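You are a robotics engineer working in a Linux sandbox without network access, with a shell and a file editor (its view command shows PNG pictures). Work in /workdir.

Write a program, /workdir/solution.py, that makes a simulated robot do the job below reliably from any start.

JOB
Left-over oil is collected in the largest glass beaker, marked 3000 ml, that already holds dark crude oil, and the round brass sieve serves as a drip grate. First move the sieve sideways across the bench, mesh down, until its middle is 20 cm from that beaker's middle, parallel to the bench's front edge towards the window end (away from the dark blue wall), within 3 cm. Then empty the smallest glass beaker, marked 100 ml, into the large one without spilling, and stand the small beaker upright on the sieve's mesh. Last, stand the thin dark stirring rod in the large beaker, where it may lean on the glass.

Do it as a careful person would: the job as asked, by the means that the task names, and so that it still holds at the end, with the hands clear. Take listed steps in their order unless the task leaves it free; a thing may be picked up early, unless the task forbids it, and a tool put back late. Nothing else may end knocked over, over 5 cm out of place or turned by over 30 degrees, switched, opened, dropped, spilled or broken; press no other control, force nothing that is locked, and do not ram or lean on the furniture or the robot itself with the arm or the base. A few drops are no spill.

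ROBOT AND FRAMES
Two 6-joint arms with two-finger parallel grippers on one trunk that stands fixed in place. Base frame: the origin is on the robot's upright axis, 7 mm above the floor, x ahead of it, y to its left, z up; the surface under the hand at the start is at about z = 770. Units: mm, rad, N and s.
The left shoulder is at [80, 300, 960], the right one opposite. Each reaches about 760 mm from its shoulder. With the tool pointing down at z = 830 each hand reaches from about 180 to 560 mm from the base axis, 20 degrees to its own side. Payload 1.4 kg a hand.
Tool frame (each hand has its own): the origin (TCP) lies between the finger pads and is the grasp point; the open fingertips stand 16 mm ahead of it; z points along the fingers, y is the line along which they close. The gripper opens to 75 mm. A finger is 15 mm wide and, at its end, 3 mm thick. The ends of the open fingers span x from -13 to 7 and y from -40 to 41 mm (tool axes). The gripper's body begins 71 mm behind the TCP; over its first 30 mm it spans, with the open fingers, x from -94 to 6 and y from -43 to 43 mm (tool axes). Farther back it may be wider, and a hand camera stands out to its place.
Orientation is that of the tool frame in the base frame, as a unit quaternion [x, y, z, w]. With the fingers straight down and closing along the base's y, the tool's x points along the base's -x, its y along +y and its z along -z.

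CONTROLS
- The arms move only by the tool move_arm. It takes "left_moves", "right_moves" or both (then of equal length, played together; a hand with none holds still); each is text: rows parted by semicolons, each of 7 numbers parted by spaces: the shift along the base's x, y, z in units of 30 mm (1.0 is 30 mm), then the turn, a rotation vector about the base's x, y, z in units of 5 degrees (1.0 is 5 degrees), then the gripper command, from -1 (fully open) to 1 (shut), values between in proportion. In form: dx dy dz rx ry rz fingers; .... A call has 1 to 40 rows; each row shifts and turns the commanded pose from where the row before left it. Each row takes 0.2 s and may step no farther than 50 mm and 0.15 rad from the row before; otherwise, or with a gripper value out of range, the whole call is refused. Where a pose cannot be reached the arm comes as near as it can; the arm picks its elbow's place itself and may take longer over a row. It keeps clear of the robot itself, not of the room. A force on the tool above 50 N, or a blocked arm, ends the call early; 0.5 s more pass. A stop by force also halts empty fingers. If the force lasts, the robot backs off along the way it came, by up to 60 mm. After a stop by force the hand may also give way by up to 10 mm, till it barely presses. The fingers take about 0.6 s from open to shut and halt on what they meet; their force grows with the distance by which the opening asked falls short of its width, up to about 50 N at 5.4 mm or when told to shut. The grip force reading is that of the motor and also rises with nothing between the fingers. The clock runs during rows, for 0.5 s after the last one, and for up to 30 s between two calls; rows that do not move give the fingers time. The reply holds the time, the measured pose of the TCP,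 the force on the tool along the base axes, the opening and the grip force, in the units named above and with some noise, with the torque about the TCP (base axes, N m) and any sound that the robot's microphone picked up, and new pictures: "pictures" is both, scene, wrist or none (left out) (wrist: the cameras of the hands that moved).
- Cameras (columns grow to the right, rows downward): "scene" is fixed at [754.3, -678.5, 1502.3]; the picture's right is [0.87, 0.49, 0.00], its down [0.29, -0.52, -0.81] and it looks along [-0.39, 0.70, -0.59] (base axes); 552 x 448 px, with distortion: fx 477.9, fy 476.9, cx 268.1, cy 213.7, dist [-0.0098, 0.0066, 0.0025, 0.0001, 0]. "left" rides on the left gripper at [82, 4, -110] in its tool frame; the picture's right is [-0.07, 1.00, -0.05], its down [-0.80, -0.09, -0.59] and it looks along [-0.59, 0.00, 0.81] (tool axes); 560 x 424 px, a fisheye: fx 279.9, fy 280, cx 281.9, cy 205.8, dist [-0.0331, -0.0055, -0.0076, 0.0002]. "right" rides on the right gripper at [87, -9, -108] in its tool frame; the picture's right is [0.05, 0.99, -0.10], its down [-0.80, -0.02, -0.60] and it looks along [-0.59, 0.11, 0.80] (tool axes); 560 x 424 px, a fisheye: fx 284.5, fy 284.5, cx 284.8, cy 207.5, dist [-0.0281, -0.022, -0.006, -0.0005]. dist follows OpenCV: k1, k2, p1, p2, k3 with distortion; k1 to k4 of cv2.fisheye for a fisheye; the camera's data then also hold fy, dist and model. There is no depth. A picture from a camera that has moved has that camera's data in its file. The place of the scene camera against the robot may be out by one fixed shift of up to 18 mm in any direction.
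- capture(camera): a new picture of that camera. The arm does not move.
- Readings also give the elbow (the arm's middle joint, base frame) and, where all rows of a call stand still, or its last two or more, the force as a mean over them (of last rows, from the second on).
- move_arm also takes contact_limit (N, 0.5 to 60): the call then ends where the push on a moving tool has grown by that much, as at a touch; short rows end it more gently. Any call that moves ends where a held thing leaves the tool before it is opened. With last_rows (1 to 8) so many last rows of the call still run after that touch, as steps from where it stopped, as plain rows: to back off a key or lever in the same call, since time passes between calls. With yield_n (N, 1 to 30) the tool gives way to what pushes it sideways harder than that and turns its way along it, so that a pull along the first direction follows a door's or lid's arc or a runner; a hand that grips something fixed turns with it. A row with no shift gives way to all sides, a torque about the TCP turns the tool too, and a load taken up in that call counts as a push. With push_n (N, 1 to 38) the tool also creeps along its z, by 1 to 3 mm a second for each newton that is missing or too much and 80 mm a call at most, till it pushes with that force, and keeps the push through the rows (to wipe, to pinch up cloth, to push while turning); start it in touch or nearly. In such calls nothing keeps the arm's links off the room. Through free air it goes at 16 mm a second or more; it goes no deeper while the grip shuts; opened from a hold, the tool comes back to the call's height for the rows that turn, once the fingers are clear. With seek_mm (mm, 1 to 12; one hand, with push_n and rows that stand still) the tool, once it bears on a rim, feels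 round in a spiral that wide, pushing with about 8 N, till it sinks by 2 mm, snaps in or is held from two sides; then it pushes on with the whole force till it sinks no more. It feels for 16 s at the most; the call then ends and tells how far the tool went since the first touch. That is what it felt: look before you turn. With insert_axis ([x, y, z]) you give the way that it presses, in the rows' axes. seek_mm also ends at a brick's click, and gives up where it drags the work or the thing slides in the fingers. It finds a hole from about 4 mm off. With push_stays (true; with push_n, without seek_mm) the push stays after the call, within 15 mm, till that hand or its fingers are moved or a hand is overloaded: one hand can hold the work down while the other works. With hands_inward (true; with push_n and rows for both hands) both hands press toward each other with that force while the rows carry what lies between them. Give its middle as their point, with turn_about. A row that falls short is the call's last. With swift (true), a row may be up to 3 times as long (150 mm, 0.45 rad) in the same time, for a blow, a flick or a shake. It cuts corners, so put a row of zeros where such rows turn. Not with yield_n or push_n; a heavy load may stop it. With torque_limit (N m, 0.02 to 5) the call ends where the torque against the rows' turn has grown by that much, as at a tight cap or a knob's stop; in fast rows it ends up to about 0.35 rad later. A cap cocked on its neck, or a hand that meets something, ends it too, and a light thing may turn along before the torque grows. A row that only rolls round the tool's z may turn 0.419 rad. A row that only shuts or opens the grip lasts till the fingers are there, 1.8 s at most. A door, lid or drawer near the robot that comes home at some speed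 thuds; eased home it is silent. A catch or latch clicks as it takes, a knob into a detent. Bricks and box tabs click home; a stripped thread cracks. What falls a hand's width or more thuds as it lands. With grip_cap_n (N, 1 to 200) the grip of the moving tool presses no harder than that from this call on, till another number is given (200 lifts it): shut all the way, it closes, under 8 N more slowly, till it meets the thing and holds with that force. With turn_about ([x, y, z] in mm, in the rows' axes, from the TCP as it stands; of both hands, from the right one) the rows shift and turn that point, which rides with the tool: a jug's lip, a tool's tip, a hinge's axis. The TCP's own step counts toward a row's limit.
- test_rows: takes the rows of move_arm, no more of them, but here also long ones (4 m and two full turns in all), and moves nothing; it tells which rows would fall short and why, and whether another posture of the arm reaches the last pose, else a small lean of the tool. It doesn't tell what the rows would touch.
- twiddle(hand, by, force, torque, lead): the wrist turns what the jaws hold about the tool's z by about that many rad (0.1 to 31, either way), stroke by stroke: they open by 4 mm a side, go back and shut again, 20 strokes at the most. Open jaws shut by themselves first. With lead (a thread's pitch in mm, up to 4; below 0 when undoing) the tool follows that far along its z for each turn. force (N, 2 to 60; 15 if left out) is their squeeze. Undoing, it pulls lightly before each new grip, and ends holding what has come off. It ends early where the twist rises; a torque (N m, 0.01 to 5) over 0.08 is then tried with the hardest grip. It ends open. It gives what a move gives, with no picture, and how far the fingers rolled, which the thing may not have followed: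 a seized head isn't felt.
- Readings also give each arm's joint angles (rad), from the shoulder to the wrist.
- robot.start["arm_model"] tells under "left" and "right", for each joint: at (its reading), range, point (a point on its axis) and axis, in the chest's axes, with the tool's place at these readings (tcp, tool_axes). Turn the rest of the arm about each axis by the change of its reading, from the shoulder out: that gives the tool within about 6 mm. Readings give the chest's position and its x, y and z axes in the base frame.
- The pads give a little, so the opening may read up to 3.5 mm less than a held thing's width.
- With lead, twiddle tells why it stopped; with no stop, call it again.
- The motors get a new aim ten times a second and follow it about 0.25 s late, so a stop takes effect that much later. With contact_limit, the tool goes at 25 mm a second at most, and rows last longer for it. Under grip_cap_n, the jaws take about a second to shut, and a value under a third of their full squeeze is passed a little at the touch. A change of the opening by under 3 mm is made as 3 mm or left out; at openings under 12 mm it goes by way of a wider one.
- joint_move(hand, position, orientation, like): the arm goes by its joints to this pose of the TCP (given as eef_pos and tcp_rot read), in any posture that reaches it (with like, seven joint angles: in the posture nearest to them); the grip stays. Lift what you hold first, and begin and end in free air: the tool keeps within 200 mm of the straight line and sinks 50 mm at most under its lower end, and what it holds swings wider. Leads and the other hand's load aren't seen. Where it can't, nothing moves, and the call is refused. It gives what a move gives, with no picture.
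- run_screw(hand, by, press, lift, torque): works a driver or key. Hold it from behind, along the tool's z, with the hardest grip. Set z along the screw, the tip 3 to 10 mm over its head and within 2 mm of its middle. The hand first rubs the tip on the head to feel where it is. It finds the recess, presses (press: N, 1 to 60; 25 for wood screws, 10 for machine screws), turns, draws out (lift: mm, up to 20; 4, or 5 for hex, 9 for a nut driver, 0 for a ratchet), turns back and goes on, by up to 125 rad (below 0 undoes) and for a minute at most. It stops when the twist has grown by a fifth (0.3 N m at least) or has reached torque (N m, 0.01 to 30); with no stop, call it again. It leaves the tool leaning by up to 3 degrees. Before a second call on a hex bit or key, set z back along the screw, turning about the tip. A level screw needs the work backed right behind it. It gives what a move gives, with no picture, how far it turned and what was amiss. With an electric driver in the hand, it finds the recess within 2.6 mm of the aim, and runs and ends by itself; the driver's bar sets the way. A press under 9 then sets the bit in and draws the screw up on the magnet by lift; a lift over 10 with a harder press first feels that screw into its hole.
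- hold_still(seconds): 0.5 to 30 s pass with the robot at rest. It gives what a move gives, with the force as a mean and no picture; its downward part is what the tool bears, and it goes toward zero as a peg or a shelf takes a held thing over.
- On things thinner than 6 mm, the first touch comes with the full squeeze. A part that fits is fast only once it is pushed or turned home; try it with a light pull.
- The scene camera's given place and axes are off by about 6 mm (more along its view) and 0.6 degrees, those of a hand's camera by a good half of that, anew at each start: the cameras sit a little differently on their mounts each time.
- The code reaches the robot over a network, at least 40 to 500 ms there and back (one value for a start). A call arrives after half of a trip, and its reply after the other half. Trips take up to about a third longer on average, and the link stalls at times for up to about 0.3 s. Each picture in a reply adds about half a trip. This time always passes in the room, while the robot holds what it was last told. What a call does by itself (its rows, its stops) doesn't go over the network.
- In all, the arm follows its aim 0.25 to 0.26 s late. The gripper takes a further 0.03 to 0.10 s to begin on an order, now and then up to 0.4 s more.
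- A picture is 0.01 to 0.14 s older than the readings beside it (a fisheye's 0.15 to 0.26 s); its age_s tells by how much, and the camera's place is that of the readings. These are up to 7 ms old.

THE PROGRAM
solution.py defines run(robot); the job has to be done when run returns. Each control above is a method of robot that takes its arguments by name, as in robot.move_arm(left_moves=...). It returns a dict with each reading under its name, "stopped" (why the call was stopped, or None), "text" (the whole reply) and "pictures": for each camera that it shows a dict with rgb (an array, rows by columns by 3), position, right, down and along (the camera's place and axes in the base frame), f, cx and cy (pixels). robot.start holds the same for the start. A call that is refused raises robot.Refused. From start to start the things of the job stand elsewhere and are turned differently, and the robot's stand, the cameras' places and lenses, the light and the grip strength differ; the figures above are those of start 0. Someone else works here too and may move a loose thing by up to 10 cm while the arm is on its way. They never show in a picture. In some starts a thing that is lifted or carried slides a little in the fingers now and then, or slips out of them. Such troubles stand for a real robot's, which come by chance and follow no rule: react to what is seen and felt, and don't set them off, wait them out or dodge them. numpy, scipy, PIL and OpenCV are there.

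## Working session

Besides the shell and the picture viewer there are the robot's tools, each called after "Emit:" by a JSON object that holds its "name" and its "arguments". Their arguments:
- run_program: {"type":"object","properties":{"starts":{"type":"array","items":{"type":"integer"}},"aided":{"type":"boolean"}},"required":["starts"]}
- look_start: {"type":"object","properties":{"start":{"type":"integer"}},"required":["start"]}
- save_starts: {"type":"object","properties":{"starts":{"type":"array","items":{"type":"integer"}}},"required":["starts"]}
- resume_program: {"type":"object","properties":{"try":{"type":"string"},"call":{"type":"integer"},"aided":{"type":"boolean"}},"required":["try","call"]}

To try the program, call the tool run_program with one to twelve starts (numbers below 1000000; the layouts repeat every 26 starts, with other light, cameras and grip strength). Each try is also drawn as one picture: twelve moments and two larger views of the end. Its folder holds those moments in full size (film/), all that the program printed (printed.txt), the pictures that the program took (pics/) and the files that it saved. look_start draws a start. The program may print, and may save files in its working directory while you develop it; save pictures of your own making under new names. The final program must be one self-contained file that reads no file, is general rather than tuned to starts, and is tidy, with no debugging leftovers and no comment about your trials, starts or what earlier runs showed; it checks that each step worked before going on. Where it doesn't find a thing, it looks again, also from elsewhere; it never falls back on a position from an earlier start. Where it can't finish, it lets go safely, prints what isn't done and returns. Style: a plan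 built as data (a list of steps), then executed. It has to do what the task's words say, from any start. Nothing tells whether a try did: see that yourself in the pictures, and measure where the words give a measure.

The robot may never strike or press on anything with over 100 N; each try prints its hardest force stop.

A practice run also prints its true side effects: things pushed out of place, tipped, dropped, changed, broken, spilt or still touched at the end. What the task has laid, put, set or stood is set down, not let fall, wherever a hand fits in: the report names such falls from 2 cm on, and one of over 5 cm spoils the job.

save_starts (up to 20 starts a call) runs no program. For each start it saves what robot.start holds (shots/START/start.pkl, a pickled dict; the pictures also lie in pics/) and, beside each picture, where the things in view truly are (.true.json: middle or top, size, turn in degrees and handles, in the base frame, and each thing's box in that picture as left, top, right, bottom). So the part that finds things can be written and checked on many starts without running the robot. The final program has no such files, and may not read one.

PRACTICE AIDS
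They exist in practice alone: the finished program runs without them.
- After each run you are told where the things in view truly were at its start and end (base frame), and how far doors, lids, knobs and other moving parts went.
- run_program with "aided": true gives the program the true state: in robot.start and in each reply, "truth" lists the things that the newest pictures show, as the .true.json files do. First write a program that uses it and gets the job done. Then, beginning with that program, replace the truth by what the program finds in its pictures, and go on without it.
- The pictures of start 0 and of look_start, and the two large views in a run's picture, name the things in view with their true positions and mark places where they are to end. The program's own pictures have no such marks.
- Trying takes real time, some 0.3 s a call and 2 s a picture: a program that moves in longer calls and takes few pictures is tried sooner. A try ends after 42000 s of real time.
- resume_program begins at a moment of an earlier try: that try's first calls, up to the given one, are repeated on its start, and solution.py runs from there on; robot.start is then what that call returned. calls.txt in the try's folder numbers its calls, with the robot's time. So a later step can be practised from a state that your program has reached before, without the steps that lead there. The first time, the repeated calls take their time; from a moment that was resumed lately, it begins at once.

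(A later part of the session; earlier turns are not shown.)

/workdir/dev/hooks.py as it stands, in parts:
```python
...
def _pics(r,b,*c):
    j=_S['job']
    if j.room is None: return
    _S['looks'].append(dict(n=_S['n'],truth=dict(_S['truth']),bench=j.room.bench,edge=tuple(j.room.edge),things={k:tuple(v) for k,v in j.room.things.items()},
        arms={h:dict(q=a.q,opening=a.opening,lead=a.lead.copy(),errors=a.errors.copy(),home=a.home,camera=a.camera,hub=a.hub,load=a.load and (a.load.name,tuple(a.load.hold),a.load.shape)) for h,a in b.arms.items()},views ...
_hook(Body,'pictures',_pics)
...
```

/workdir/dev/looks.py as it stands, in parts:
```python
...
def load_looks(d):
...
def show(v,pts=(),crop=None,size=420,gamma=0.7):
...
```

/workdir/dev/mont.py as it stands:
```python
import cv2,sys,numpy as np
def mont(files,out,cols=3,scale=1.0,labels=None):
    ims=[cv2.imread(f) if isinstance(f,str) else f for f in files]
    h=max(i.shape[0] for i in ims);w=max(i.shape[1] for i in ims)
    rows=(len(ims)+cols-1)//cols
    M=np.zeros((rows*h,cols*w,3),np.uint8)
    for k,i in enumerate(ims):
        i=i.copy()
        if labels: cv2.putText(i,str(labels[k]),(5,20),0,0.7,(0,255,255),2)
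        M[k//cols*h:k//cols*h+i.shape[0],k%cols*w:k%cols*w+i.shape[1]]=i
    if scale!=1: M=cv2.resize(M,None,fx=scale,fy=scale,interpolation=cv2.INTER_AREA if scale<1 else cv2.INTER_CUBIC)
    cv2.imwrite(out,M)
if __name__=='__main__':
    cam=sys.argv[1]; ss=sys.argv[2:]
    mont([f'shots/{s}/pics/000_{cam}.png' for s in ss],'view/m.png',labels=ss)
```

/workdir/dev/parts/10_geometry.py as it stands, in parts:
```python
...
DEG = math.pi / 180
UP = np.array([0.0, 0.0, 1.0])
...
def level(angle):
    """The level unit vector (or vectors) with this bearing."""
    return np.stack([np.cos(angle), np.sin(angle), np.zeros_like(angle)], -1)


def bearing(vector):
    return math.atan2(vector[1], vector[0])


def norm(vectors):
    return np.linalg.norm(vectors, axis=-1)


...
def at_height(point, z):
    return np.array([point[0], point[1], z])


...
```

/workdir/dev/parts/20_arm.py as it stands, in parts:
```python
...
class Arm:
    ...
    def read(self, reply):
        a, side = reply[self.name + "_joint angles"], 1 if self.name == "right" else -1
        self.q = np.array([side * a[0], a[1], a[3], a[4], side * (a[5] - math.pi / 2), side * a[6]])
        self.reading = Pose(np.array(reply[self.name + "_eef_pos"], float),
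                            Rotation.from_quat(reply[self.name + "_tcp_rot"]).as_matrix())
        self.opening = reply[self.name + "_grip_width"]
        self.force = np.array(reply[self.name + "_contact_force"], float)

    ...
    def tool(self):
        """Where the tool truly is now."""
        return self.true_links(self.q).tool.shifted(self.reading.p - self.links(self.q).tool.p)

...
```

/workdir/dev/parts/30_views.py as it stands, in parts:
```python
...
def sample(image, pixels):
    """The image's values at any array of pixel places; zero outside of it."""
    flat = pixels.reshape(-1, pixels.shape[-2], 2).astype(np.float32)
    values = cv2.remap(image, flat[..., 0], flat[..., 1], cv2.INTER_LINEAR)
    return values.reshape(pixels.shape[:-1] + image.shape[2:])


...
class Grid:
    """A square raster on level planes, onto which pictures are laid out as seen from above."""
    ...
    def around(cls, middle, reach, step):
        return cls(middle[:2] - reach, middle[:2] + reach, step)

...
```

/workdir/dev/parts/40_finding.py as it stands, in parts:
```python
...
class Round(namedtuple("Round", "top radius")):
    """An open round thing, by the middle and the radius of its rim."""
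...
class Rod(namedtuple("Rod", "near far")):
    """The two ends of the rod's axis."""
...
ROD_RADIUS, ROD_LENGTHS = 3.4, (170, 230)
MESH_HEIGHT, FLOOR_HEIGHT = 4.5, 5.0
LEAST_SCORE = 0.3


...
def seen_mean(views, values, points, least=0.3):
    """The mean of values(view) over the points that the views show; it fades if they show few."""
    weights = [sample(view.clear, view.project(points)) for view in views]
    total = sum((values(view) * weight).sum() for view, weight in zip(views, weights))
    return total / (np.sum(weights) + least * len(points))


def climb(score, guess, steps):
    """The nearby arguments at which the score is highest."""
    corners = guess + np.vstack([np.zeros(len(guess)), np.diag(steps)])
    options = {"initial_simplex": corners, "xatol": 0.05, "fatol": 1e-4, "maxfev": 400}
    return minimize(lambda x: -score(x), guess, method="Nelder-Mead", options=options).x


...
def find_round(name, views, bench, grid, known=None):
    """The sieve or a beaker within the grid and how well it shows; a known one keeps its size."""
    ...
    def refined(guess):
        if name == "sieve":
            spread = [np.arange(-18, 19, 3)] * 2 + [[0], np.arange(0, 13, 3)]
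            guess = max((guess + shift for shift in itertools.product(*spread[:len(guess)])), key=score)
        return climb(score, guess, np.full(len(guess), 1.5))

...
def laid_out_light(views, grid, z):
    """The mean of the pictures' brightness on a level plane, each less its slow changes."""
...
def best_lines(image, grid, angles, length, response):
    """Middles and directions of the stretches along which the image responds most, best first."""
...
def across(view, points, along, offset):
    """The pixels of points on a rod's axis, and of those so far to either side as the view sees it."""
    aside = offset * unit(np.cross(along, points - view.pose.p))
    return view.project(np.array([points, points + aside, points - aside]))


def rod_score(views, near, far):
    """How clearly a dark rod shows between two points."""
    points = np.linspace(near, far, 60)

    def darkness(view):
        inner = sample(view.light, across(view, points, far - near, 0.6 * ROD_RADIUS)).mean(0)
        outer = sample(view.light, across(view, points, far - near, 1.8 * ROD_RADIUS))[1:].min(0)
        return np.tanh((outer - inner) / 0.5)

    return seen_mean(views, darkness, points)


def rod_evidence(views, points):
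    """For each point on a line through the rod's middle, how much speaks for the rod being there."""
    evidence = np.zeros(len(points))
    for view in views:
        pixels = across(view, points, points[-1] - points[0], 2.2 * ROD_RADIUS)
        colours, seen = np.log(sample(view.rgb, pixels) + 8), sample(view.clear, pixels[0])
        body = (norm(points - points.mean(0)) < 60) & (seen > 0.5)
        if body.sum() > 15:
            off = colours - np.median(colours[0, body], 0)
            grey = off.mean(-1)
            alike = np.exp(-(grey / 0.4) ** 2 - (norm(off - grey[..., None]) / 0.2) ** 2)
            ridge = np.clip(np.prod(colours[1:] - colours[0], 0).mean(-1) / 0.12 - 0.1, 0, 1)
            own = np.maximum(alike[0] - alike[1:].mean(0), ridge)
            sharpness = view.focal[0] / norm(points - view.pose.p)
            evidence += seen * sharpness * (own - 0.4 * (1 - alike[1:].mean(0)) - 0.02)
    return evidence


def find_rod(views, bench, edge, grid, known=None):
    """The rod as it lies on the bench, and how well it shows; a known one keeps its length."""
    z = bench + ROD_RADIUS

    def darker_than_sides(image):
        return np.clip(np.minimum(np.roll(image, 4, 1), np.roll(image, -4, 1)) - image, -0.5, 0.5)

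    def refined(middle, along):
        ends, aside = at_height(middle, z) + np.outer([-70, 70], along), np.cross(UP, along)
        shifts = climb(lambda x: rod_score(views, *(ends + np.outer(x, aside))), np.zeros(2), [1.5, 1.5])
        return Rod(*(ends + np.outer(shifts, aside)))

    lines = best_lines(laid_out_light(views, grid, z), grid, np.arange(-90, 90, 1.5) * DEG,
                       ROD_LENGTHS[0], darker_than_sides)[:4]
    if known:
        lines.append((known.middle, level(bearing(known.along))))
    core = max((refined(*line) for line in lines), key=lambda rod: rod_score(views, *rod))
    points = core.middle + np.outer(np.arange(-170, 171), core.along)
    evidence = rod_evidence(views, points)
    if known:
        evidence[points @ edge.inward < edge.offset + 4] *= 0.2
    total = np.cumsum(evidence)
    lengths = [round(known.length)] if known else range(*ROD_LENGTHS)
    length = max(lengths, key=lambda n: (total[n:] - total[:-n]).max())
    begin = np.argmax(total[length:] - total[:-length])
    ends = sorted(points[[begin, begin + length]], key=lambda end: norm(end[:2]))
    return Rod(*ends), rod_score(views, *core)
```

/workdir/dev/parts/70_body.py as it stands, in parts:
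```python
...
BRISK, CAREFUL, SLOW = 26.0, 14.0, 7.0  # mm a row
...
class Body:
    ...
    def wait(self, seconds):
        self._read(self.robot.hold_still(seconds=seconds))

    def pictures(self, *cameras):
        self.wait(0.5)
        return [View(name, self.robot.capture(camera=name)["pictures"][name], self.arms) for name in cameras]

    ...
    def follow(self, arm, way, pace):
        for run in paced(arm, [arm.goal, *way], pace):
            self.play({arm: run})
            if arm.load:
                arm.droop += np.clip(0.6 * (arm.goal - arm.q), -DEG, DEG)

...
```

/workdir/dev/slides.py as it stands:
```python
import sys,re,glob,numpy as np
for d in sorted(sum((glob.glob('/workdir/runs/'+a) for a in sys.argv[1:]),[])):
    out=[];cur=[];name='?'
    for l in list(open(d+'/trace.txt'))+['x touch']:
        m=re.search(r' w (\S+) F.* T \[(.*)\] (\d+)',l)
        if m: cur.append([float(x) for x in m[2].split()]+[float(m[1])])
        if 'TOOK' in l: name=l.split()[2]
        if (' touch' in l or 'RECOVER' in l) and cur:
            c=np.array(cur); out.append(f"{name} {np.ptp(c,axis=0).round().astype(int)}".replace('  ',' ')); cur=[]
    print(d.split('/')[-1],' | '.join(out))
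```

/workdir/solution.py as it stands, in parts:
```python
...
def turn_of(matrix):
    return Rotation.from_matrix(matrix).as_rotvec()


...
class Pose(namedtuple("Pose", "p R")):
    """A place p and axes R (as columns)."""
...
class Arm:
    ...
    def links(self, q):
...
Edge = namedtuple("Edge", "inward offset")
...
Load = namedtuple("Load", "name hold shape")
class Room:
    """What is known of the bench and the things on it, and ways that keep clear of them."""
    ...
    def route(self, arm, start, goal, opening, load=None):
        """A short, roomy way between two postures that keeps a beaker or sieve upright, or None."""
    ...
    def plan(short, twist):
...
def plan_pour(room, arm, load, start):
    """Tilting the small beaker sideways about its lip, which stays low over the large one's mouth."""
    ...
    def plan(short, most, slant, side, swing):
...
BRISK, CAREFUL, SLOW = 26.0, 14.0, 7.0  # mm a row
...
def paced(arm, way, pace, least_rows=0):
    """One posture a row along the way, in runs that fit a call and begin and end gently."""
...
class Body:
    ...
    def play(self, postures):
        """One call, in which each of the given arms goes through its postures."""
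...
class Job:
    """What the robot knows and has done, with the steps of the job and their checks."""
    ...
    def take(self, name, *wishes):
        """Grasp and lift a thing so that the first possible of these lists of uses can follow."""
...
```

View /workdir/view/m.png

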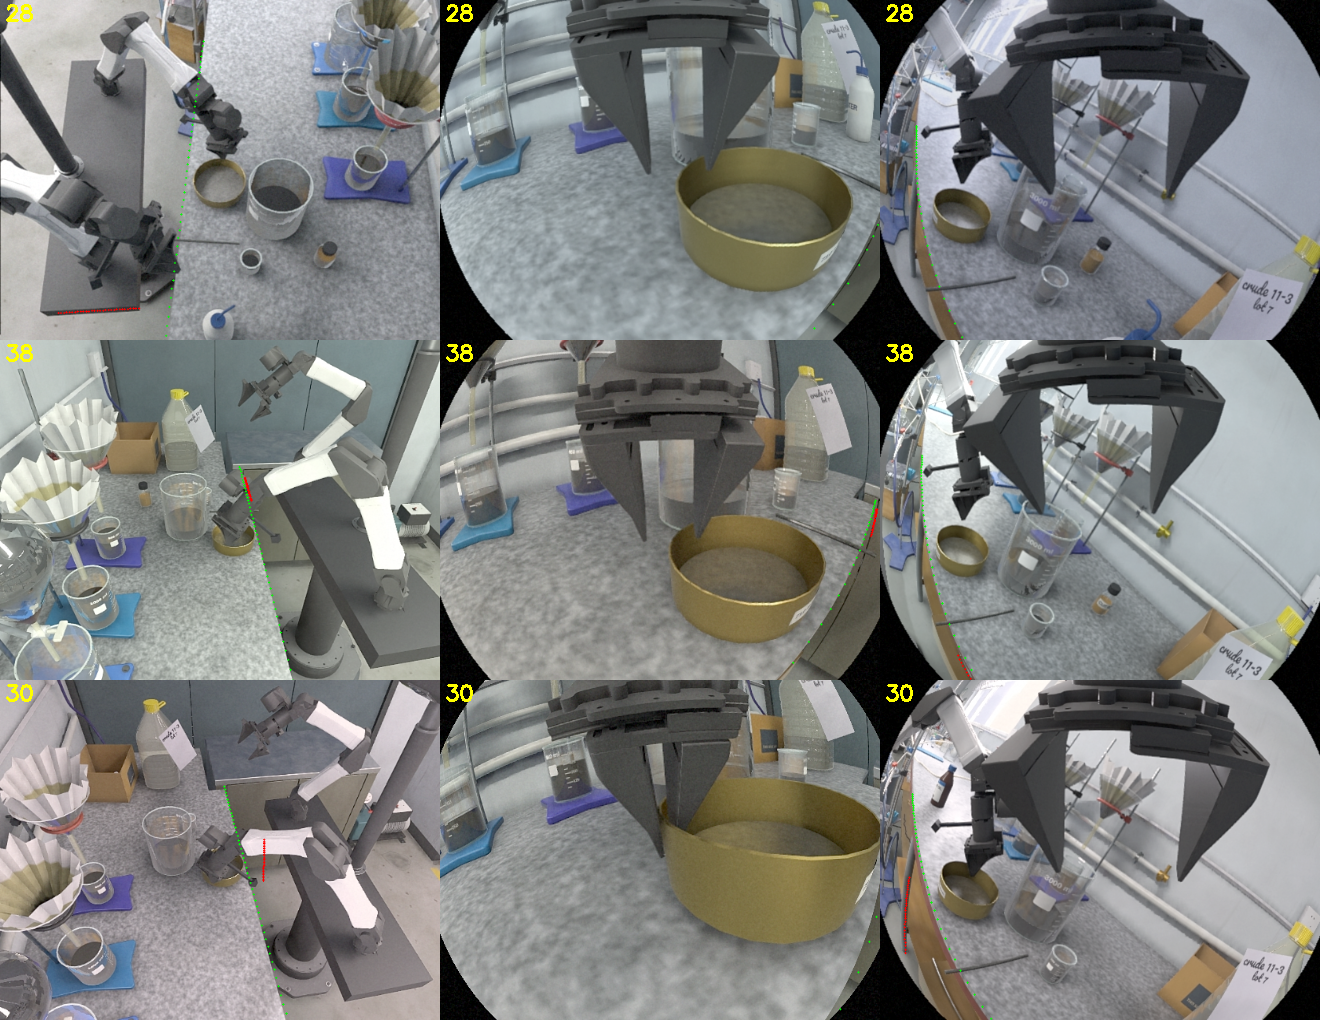

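```bash
cd /workdir/dev && export OMP_NUM_THREADS=1 OPENBLAS_NUM_THREADS=1 && python3 - <<'E'
p='parts/40_finding.py'; s=open(p).read()
old=s[s.index("def rod_score"):s.index("def rod_evidence")]
new='''def rod_score(views, near, far, edge=None):
    """How clearly a dark rod shows between two points; dark lines before the edge don't count."""
    points = np.linspace(near, far, 60)
    counts = points @ edge.inward > edge.offset + EDGE_DOUBT if edge else True

    def darkness(view):
        inner = sample(view.light, across(view, points, far - near, 0.6 * ROD_RADIUS)).mean(0)
        outer = sample(view.light, across(view, points, far - near, 1.8 * ROD_RADIUS))[1:].min(0)
        return counts * np.tanh((outer - inner) / 0.5)

    return seen_mean(views, darkness, points)


'''
s=s.replace(old,new)
s=s.replace("LEAST_SCORE = 0.3\n","EDGE_DOUBT = 15.0\nLEAST_SCORE = 0.3\n")
old=s[s.index("    def refined(middle, along):"):s.index("    points = core.middle")]
new='''    def refined(middle, along):
        ends, aside = at_height(middle, z) + np.outer([-60, 60], along), np.cross(UP, along)
        shifts = climb(lambda x: rod_score(views, *(ends + np.outer(x, aside)), edge), np.zeros(2), [1.5, 1.5])
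        return Rod(*(ends + np.outer(shifts, aside)))

    on_bench = grid.xy @ edge.inward[:2] > edge.offset + EDGE_DOUBT
    lines = best_lines(laid_out_light(views, grid, z) * on_bench, grid, np.arange(-90, 90, 1.5) * DEG,
                       ROD_LENGTHS[0] - 30, darker_than_sides)[:4]
    if known:
        lines.append((known.middle + 20 * known.along * (known.along @ edge.inward), level(bearing(known.along))))
    core = max((refined(*line) for line in lines), key=lambda rod: rod_score(views, *rod, edge))
'''
s=s.replace(old,new).replace("return Rod(*ends), rod_score(views, *core)","return Rod(*ends), rod_score(views, *core, edge)")
open(p,'w').write(s)
E
cat > test_relook.py <<'E'
from looks import *
rng=np.random.default_rng(0); names=sys.argv[1].split(',')
for d in sys.argv[2:]:
  LL=load_looks(d); first_things=LL[0]['room'].things; out=[]; cnt=0; lo={}
  for L in LL[:16]:
    room=L['room']
    if len(L['views'])<3: continue
    for n in names:
        t=L['truth'][n]
        if any(a.load and a.load.name==n for a in L['arms'].values()) or abs(t['tilt']-(90 if n=='rod' else 0))>5: continue
        for shift in (0,rng.uniform(30,100)):
            c=np.array(t['centre'])+shift*level(rng.uniform(0,7)); old=first_things[n]
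            if n=='rod':
                u=level((t['yaw']+90+shift*rng.uniform(-.2,.2))*DEG)*old.length/2; old=Rod(c-u,c+u)
                new,sc=find_rod(L['views'],room.bench,room.edge,Grid.around(c,old.length/2+130,2.0),old)
            else:
                old=Round(at_height(c,t['foot_top_z'][1]-L['truth']['large']['foot_top_z'][0]+room.bench),old.radius)
                new,sc=find_round(n,L['views'],room.bench,Grid.around(old.top,old.radius+130,2.0 if n=='small' else 3.0),old)
            e=(new.middle-t['centre'])[:2]; cnt+=1; lo[n]=min(lo.get(n,1),round(float(sc),2))
            if sc<0.3 or norm(e)>6: out.append(f"{L['n']}{n[:2]}{'*' if shift else ''} {sc:.2f} {e.round().astype(int)}")
  print(d,cnt,lo,' '.join(' '.join(out).split()))
E
ls ../runs | grep "^01[01]" | xargs -n3 -P2 python3 test_relook.py rod
```

```text
010_start0 20 {'rod': 0.46} 
010_start1 16 {'rod': 0.47} 28ro 0.52 [22 2] 28ro* 0.52 [22 2]
010_start13 16 {'rod': 0.54} 
010_start24 22 {'rod': 0.41} 
010_start7 22 {'rod': 0.41} 
010_start9 16 {'rod': 0.43} 
011_start31 20 {'rod': 0.51} 
011_start32 16 {'rod': 0.31} 
011_start34 28 {'rod': 0.29} 95ro 0.29 [-1 0] 95ro* 0.30 [-1 0]
011_start28 24 {'rod': 0.48} 
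011_start29 28 {'rod': 0.3} 
011_start30 28 {'rod': 0.11} 28ro 0.39 [13 -1] 28ro* 0.11 [25 -2] 33ro 0.39 [13 -1] 33ro* 0.13 [25 -3]
011_start42 20 {'rod': 0.44} 28ro 0.50 [17 -2] 28ro* 0.49 [17 -2] 33ro 0.47 [19 -3] 33ro* 0.45 [18 -2] 43ro 0.45 [-21 1] 43ro* 0.44 [-22 2] 47ro 0.46 [-22 1] 47ro* 0.46 [-22 1]
011_start49 22 {'rod': 0.39} 
011_start51 22 {'rod': 0.45} 
011_start37 16 {'rod': 0.47} 
011_start38 32 {'rod': 0.52} 
011_start41 22 {'rod': 0.49} 
```

```bash
cd /workdir/dev && cat > resume.py <<'E'

# ---- dev: rebuild a Job at a saved look (call number n of run d)
def _resume(robot,d,n):
    st=_p.load(open('/workdir/shots/0/start.pkl','rb')); now=robot.start; robot.start=st; job=Job(robot); robot.start=now
    L=[l for l in _p.load(open(f'/workdir/runs/{d}/looks.pkl','rb')) if l['n']==n][0]
    for h,a in job.arms.items():
        S=L['arms'][h]; a.__dict__.update(S); a.read(now); a.expected=a.errors.copy()
        if 'aim' in S: a.aim=Pose(*S['aim'])
        else: a.goal=a.q; a.aim=a.links(a.q+a.lead).tool; a.aimed_opening=0 if a.load else round(a.opening)
        if a.load: a.load=Load(a.load[0],Pose(*a.load[1]),a.load[2])
    c=job.calibration; c.height[0]=L['bench']; v=L['views'][0]
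    c.scene_errors=np.r_[v['pose'][0]-v['given'][0],turn_of(v['pose'][1]@v['given'][1].T)]
    job.room=Room(job.arms,L['bench'],Edge(*L['edge']),{k:(Rod if k=='rod' else Round)(*v) for k,v in L['things'].items()})
    return job
E
cat > exp.sh <<'E'
#!/bin/sh
# exp.sh script.py : dev build whose _run is the script's
cd /workdir; cat dev/parts/*.py dev/wrap.py dev/resume.py dev/$1 > solution.py; python3 -m py_compile solution.py
E
chmod +x exp.sh; sed -i 's/lead=a.lead.copy(),errors/lead=a.lead.copy(),aim=tuple(a.aim),goal=a.goal,droop=a.droop.copy(),aimed_opening=a.aimed_opening,errors/' hooks.py
cat > x1.py <<'E'
def _run(robot):
    job=_resume(robot,'011_start51',59); job.look=lambda *a:False
    arm=job.take('small',[plan_pour]); plan=plan_pour(job.room,arm,arm.load,None)
    way=job.room.route(arm,arm.goal,plan.way[0],50,arm.load)
    for q in paced(arm,[arm.goal,*way],CAREFUL)[0]:
        job.body.play({arm:[q]})
E
./exp.sh x1.py
```

```text
(no output)
```

Emit:
{"name": "resume_program", "arguments": {"try": "runs/011_start51", "call": 59, "aided": true}}

```text
start 51: the program ran to its end; ended at 138 s after 13 calls; force stops 0; side effects: small beaker tipped; spilled 43 ml or g; something was spilt; picture: runs/012_start51/film.png
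truly, at the start (base frame, mm): test sieve middle [551.0, -7.0, 806.0], turned -94.0 degrees; long bench filter stretch top [639.0, 191.0, 784.0], turned -94.0 degrees; glass beaker middle [615.0, -256.0, 819.0], turned 108.0 degrees; glass beaker middle [704.0, -111.0, 884.0], turned -34.0 degrees; tarry glass rod middle [514.0, -190.0, 787.0], turned -94.0 degrees; chemical jar middle [640.0, -461.0, 845.0], turned 94.0 degrees; foam tray middle [638.0, -474.0, 607.0], turned -88.0 degrees; big oil bottle middle [649.0, -621.0, 971.0], turned -97.0 degrees
truly, at the end (base frame, mm): test sieve middle [722.0, 87.0, 806.0], turned -63.0 degrees; long bench filter stretch top [639.0, 191.0, 784.0], turned -94.0 degrees; glass beaker middle [681.0, -256.0, 808.0], turned 93.0 degrees; glass beaker middle [704.0, -111.0, 884.0], turned -34.0 degrees; tarry glass rod middle [514.0, -190.0, 787.0], turned -94.0 degrees; chemical jar middle [640.0, -461.0, 845.0], turned 94.0 degrees; foam tray middle [638.0, -474.0, 607.0], turned -88.0 degrees; big oil bottle middle [649.0, -621.0, 971.0], turned -97.0 degrees; glass beaker middle [954.0, 0.0, 858.0], turned -124.0 degrees; glassware carton middle [731.0, -107.0, 507.0], turned -92.0 degrees; corner filter stand middle [971.0, -1.0, 1084.0], turned -94.0 degrees
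b.body.play({arm:[q]})
    ~~~~~~~~~~~~~^^^^^^^^^^^
  File "solution.py", line 1257, in play
    raise Trouble("a move was stopped: %s" % reply["stopped"])
<run_path>.Trouble: a move was stopped: stopped in row 1 (right hand): the held thing left the tool; the commanded pose is now the measured one
```

```bash
cd /workdir && cut -c1-150 runs/012_start51/trace.txt | head -16
```

```text
0/0 ROOM edge -4.5 over 21 L 198
1/121 . l 4 [ 277.3 400.9 1158.8] e [ 1.2 0.4 -2. ] w 0.0 F [-1 -1 -3]
2/123 . r 4 [ 550.2 -262. 870.3] e [-2.4 0.6 -3.3] w 75.2 F [ 1 0 -2]
3/126 . r 14 [ 609.9 -257.2 830.8] e [-2.7 1.1 1.9] w 75.2 F [-5 0 1]
4/127 . r 1 [ 613.9 -258.6 830.3] e [ 1.3 -0.3 1.4] w 75.2 F [-6 1 -1]
5/129 . r 3 [ 614.6 -257.4 830.9] e [2. 0.9 2. ] w 48.4 F [-3 -1 2]
6/132 . r 8 [ 605.2 -258.4 845.2] e [ -7.4 -0.1 -13.7] w 48.4 F [ 1 0 -4] T [11. -1. 10.] 3
6/132 TOOK small right pitch 35 hold [-4.1 0. 45.1] w 48.4
9/134 . r 1 [ 610.7 -256.3 857.6] e [-3. 1.1 -4.4] w 48.4 F [ 4 -1 -5] T [11. -3. 10.] 2
10/135 . r 1 [ 613.7 -255.4 864.1] e [-2.1 0.3 -4.3] w 48.4 F [ 0 0 -5] T [11. -3. 10.] 2
11/136 . r 1 [ 616.2 -253.7 874.8] e [-2.5 -0.6 -3.3] w 48.4 F [ 2 -1 -5] T [11. -3. 11.] 2
12/136 . r 1 [ 621. -249.6 890.5] e [-0.9 0. -0.7] w 48.4 F [-1 0 -3] T [30. -7. 74.] 56
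13/138 . r 1 [ 625.1 -248.2 899.7] e [ 0.6 -2. -4.7] w 0.0 F [-4 -1 -1] T [ 44. -16. 100.] 91
13/138 STOP stopped in row 1 (right hand): the held thing left the tool; the commanded pose is now the measured one []
13/138 Traceback (most recent call last): File "solution.py", line 1570, in run try: _run(_R(robot)) ~~~~^^^^^^^^^^^ File "solution.py", line 1594, in
13/138 END real 65 cpu 2 {'move_arm': 61, 'capture': 1, 'hold_still': 2}
```

```bash
cd /workdir/dev; cat > x1.py <<'E'
def _run(robot):
    job=_resume(robot,'011_start41',71); arm=job.arms['right']; b=job.body
    way=plan_pour(job.room,arm,arm.load,None).way
    b.follow(arm,way[:1],SLOW); b.follow(arm,way[:1],SLOW)
    for a,c in ((0,24),(24,28),(28,39)):
        b.follow(arm,way[a:c],SLOW); b.pictures('scene','left','right')
    b.wait(3); b.follow(arm,way[:14:-1],CAREFUL); b.pictures('scene','left','right')
E
./exp.sh x1.py
```

```text
(no output)
```

Emit:
{"name": "resume_program", "arguments": {"try": "runs/011_start41", "call": 71, "aided": true}}

```text
start 41: the program ran to its end; ended at 181 s after 24 calls; force stops 0; side effects: spilled 4 ml or g; small beaker is still touched; something was spilt; picture: runs/013_start41/film.png
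truly, at the start (base frame, mm): test sieve middle [552.0, -5.0, 804.0], turned -94.0 degrees; long bench filter stretch top [639.0, 195.0, 782.0], turned -94.0 degrees; glass beaker middle [624.0, -255.0, 817.0], turned -40.0 degrees; glass beaker middle [708.0, -108.0, 882.0], turned -34.0 degrees; tarry glass rod middle [517.0, -189.0, 785.0], turned -94.0 degrees; foam tray middle [648.0, -474.0, 586.0], turned -88.0 degrees; big oil bottle middle [656.0, -607.0, 970.0], turned -99.0 degrees
truly, at the end (base frame, mm): test sieve middle [721.0, 89.0, 804.0], turned -78.0 degrees; long bench filter stretch top [639.0, 195.0, 782.0], turned -94.0 degrees; glass beaker middle [695.0, -168.0, 1037.0], turned -16.0 degrees; glass beaker middle [708.0, -108.0, 882.0], turned -34.0 degrees; tarry glass rod middle [517.0, -189.0, 785.0], turned -94.0 degrees; filter funnel middle [955.0, 8.0, 1138.0], turned -94.0 degrees; glass beaker middle [957.0, 7.0, 856.0], turned -124.0 degrees; corner filter stand middle [975.0, 5.0, 1083.0], turned -94.0 degrees
truly, parts that move: separating funnel stopcock turns from 0 (shut) to 90 (open) degrees: 0 at the start, 0 to 0 on the way, 0 at the end; corner filter stand ring screw turns from 0 (shut) to 360 (open) degrees: 0 at the start, 0 to 0 on the way, 0 at the end
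```

```bash
cd /workdir/dev && grep " T " ../runs/013_start41/trace.txt | cut -c1-130; cat > showrun.py <<'E'
from looks import *
# showrun.py RUN hand radius size [cams] : all looks of a run, cropped around the hand
LL=load_looks(sys.argv[1]); h=sys.argv[2]; r=float(sys.argv[3]); size=int(sys.argv[4]); cams=sys.argv[5] if len(sys.argv)>5 else 'slr'
ims=[];lab=[]
for c in cams:
    for L in LL:
        for v in L['views']:
            if v.name[0]==c: ims.append(show(v,(),(L['arms'][h].tool.p-25*UP,r),size)); lab.append(f"{L['n']}{c}")
mont(ims,'/workdir/view/m.png',len(LL),1,lab)
E
python3 showrun.py 013_start41 right 110 330
```

```text
1/142 . r 4 [ 596.2 -182.5 1070.2] e [-0.6 0.7 2.5] w 49.6 F [ 0 -1 -3] T [11. -2. 13.] 1
2/143 . r 4 [ 596.8 -182.1 1070.6] e [-0. 1.1 2.9] w 49.6 F [ 2 0 -1] T [11. -1. 13.] 1
3/149 . r 25 [ 677.5 -165.6 1060.3] e [ 0. -0.1 4.7] w 49.6 F [-8 -3 -4] T [11. -2. 13.] 16
4/155 . r 25 [ 683.5 -167.4 1050.4] e [ 1.7 0.1 -6.1] w 49.6 F [6 3 0] T [12. 1. 14.] 52
9/160 . r 14 [ 680.5 -166.2 1045.7] e [-0.1 -0.7 -1.4] w 49.6 F [7 2 0] T [12. 1. 13.] 67
14/167 . r 28 [ 667.3 -158.6 1086.5] e [-2.9 -3. 14. ] w 49.2 F [ 0 -1 2] T [12. 1. 13.] 104
20/179 . r 29 [ 686.7 -164.3 1060.8] e [7.1 2.9 3.4] w 49.2 F [3 1 2] T [10. 3. 13.] 29
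```

View /workdir/view/m.png

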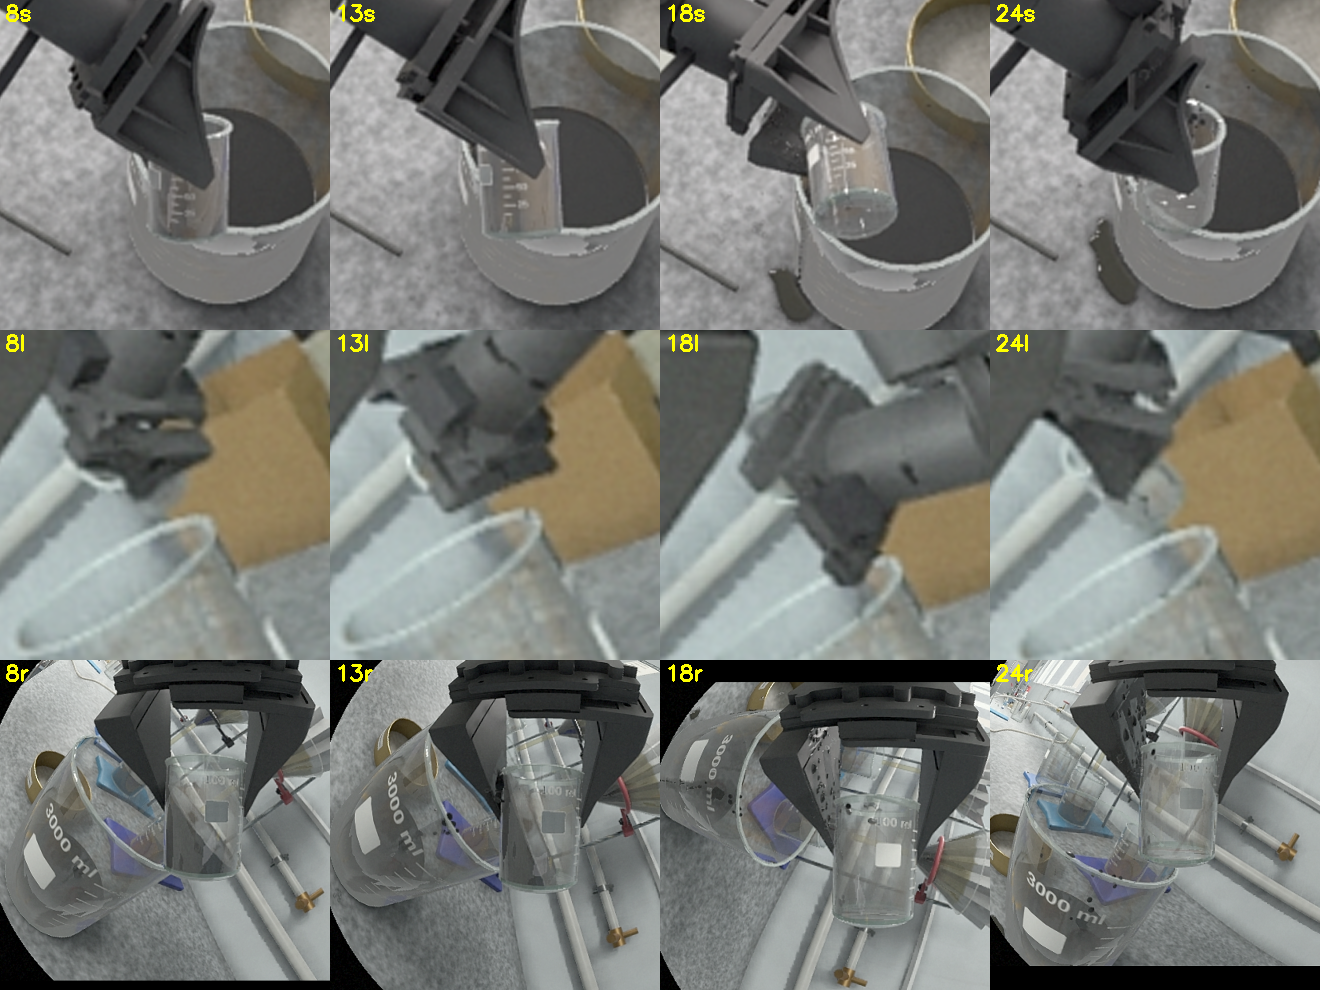

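```bash
cd /workdir/dev && cat > afterpour.py <<'E'
from looks import *
ims=[];lab=[]
for d in sys.argv[1:]:
    c=[l for l in load_looks(d) if len(l['views'])==1 and any(a.load and a.load.name=='small' for a in l['arms'].values())]
    if len(c)<2: continue
    L=c[1]; v=L['views'][0]; ims.append(show(v,(),(v.arm.tool.p+10*UP,65),280)); lab.append(d.split('start')[1])
mont(ims,'/workdir/view/m.png',4,1,lab)
E
python3 afterpour.py 011_start{28,29,30,31,34,37,42,49}
```

```text
Traceback (most recent call last):
  File "/workdir/dev/afterpour.py", line 7, in <module>
    mont(ims,'/workdir/view/m.png',4,1,lab)
    ~~~~^^^^^^^^^^^^^^^^^^^^^^^^^^^^^^^^^^^
  File "/workdir/dev/mont.py", line 4, in mont
    h=max(i.shape[0] for i in ims);w=max(i.shape[1] for i in ims)
ValueError: max() iterable argument is empty
```

View /workdir/view/m.png

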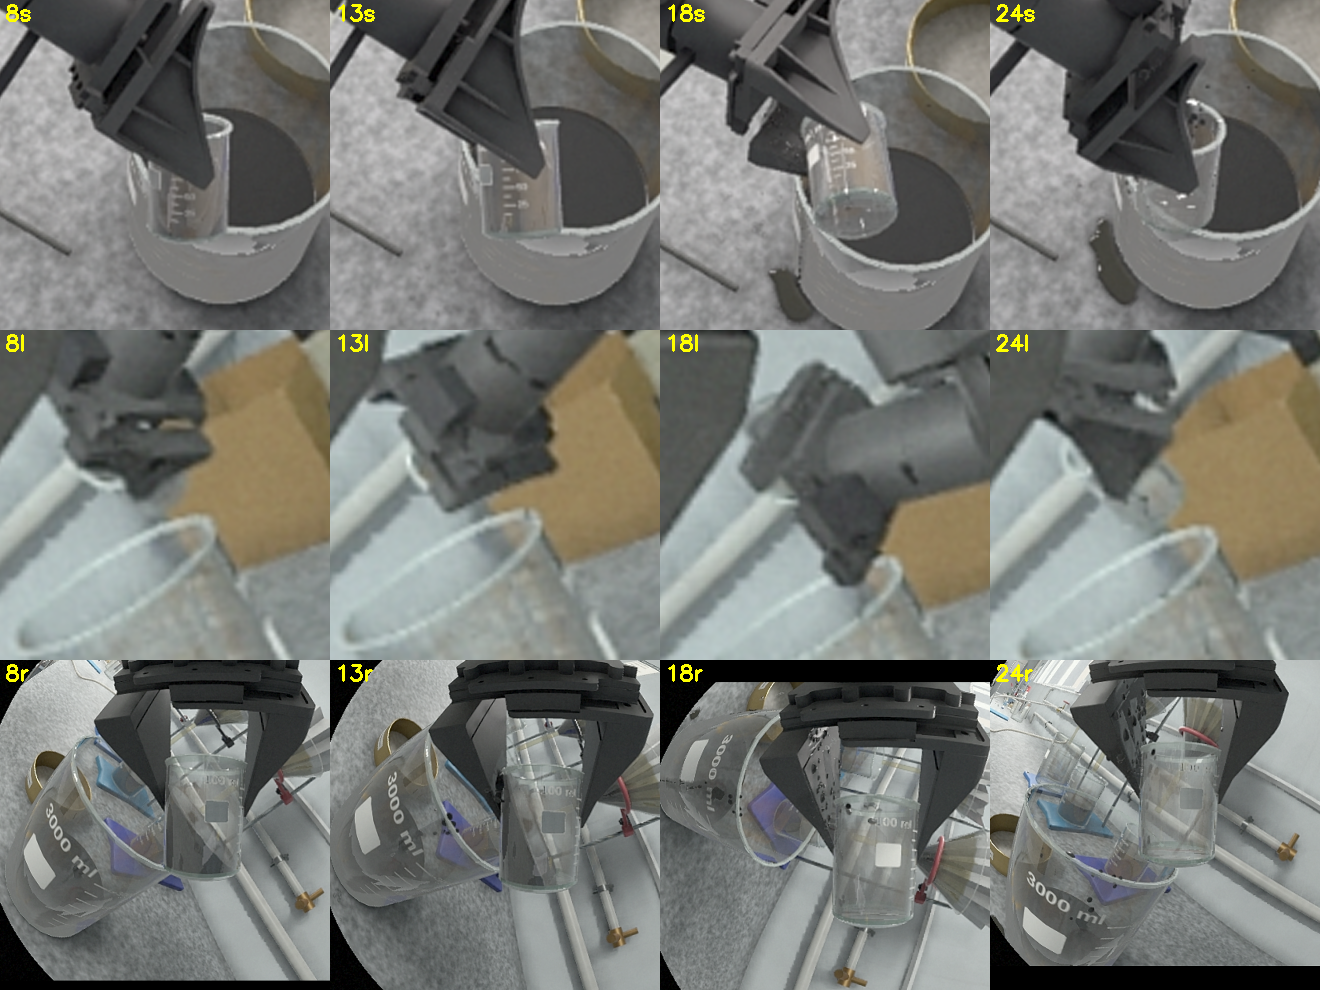

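```bash
cd /workdir/dev && sed -i "s/len(l\['views'\])==1/len(l['views'])==3/; s/L=c\[1\]; v=L\['views'\]\[0\]/L=c[-1]; v=[v for v in L['views'] if v.arm and v.arm.load][0]/" afterpour.py && python3 afterpour.py 011_start{28,29,30,31,34,37,42,49} && echo ok
```

```text
ok
```

View /workdir/view/m.png

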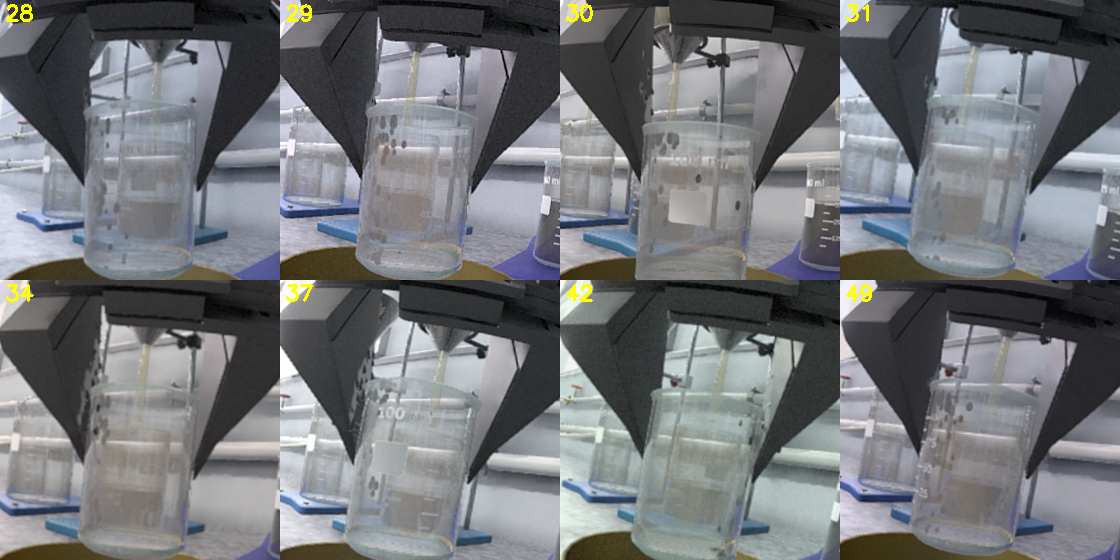

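```bash
cd /workdir && grep " T \[\|TOOK\|touch" runs/011_start30/trace.txt | sed 's/ F \[[^]]*\]//' | cut -c1-110
```

```text
40/84 . l 6 [464.6 -2. 853. ] e [ -3.8 3.9 -12.2] w 6.2 T [ 6. -71. 9.] 2
40/84 TOOK sieve left pitch 60 hold [ 0. 73.8 32. ] w 6.2
43/87 . l 4 [463.7 -0.1 854.9] e [ -4.8 5.9 -10.4] w 6.2 T [ 6. -71. 9.] 2
48/92 . l 4 [466.1 -2. 863.9] e [-2.5 4.1 -1.5] w 6.2 T [ 5. -71. 9.] 2
53/101 . l 25 [533.2 101.5 868.1] e [-4.5 1. 0.8] w 6.2 T [ 4. -74. 9.] 1
54/106 . l 25 [579.3 104.7 860.2] e [ 2.2 -0.8 1.8] w 6.2 T [ -0. -79. 21.] 0
55/107 . l 1 [580. 104.4 859.3] e [ 2.7 -1. 3.8] w 6.2 T [ 0. -79. 20.] 1
56/108 . l 1 [579.8 103.6 858.5] e [ 2.3 -1.7 5.9] w 6.2 T [ -1. -78. 19.] 1
57/109 . l 1 [579.3 103.3 858.3] e [-0.4 0.4 -0.2] w 6.2 T [ -2. -78. 19.] 1
57/109 touch [600.4 27.4 7.3]
81/150 . r 8 [ 500.8 -326.3 903.9] e [-6.4 -0.2 -9.6] w 51.2 T [ 8. 2. 13.] 2
81/150 TOOK small right pitch 35 hold [-4.1 0. 48.8] w 51.2
84/158 . r 28 [ 544.4 -219.7 1125.4] e [ 1.3 -0.4 1.2] w 50.5 T [ 9. -2. 12.] 1
89/163 . r 4 [ 544. -217. 1125.3] e [1.1 0.9 1.2] w 50.5 T [ 9. -1. 13.] 1
94/169 . r 4 [ 543.7 -216.9 1122.1] e [ 0.8 0.7 -2. ] w 50.5 T [ 9. -1. 13.] 0
103/178 . r 4 [ 543.7 -217.2 1122.1] e [ 1. 0.1 -2.1] w 50.5 T [ 9. -0. 13.] 0
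108/188 . r 28 [ 566. -216.5 1112. ] e [-3. -1.1 0.9] w 50.5 T [10. 2. 14.] 41
109/194 . r 28 [ 566.9 -202.8 1103.6] e [-0.5 0.2 2.9] w 50.4 T [ 9. 0. 14.] 82
110/200 . r 28 [ 566.8 -188.1 1131.3] e [ 0.8 0.4 -3.6] w 50.3 T [ 9. -1. 13.] 111
112/210 . r 22 [ 567.9 -211.8 1100.2] e [0. 0. 1.7] w 50.3 T [ 8. 2. 13.] 62
113/215 . r 22 [ 543.1 -219.3 1126.1] e [ 0.5 -2.1 1.9] w 50.3 T [12. 2. 16.] 3
114/223 . r 36 [594.8 22.9 958.5] e [-0.4 -0.8 4.9] w 50.3 T [18. 2. 18.] 2
119/228 . r 4 [593.7 25.7 955.3] e [-0.2 1.2 1.5] w 50.3 T [17. 0. 18.] 2
124/234 . r 4 [592.9 26.8 953.9] e [-0.5 1.7 -0. ] w 50.3 T [18. -1. 18.] 2
125/237 . r 12 [601.8 32. 901. ] e [-0.8 1.3 4.8] w 50.3 T [17. -1. 17.] 2
126/238 . r 1 [604.9 33.4 901.1] e [2.3 2.7 4.9] w 50.3 T [17. -0. 18.] 3
127/239 . r 1 [605.1 33.3 900.8] e [2.5 2.6 4.6] w 50.3 T [17. -0. 17.] 3
128/239 . r 1 [605.1 32.6 900.7] e [2.5 1.9 4.5] w 50.3 T [17. 0. 17.] 3
129/240 . r 1 [605.1 33. 901. ] e [2.5 2.3 7.8] w 50.3 T [17. -0. 17.] 3
130/241 . r 1 [605.9 33.8 901. ] e [ 3.3 3.1 10.9] w 50.3 T [17. 0. 18.] 3
131/242 . r 1 [606.3 33.2 902. ] e [ 0.7 -0.3 1.7] w 50.3 T [18. 1. 18.] 3
131/242 touch [614.5 27.4 17.3]
```

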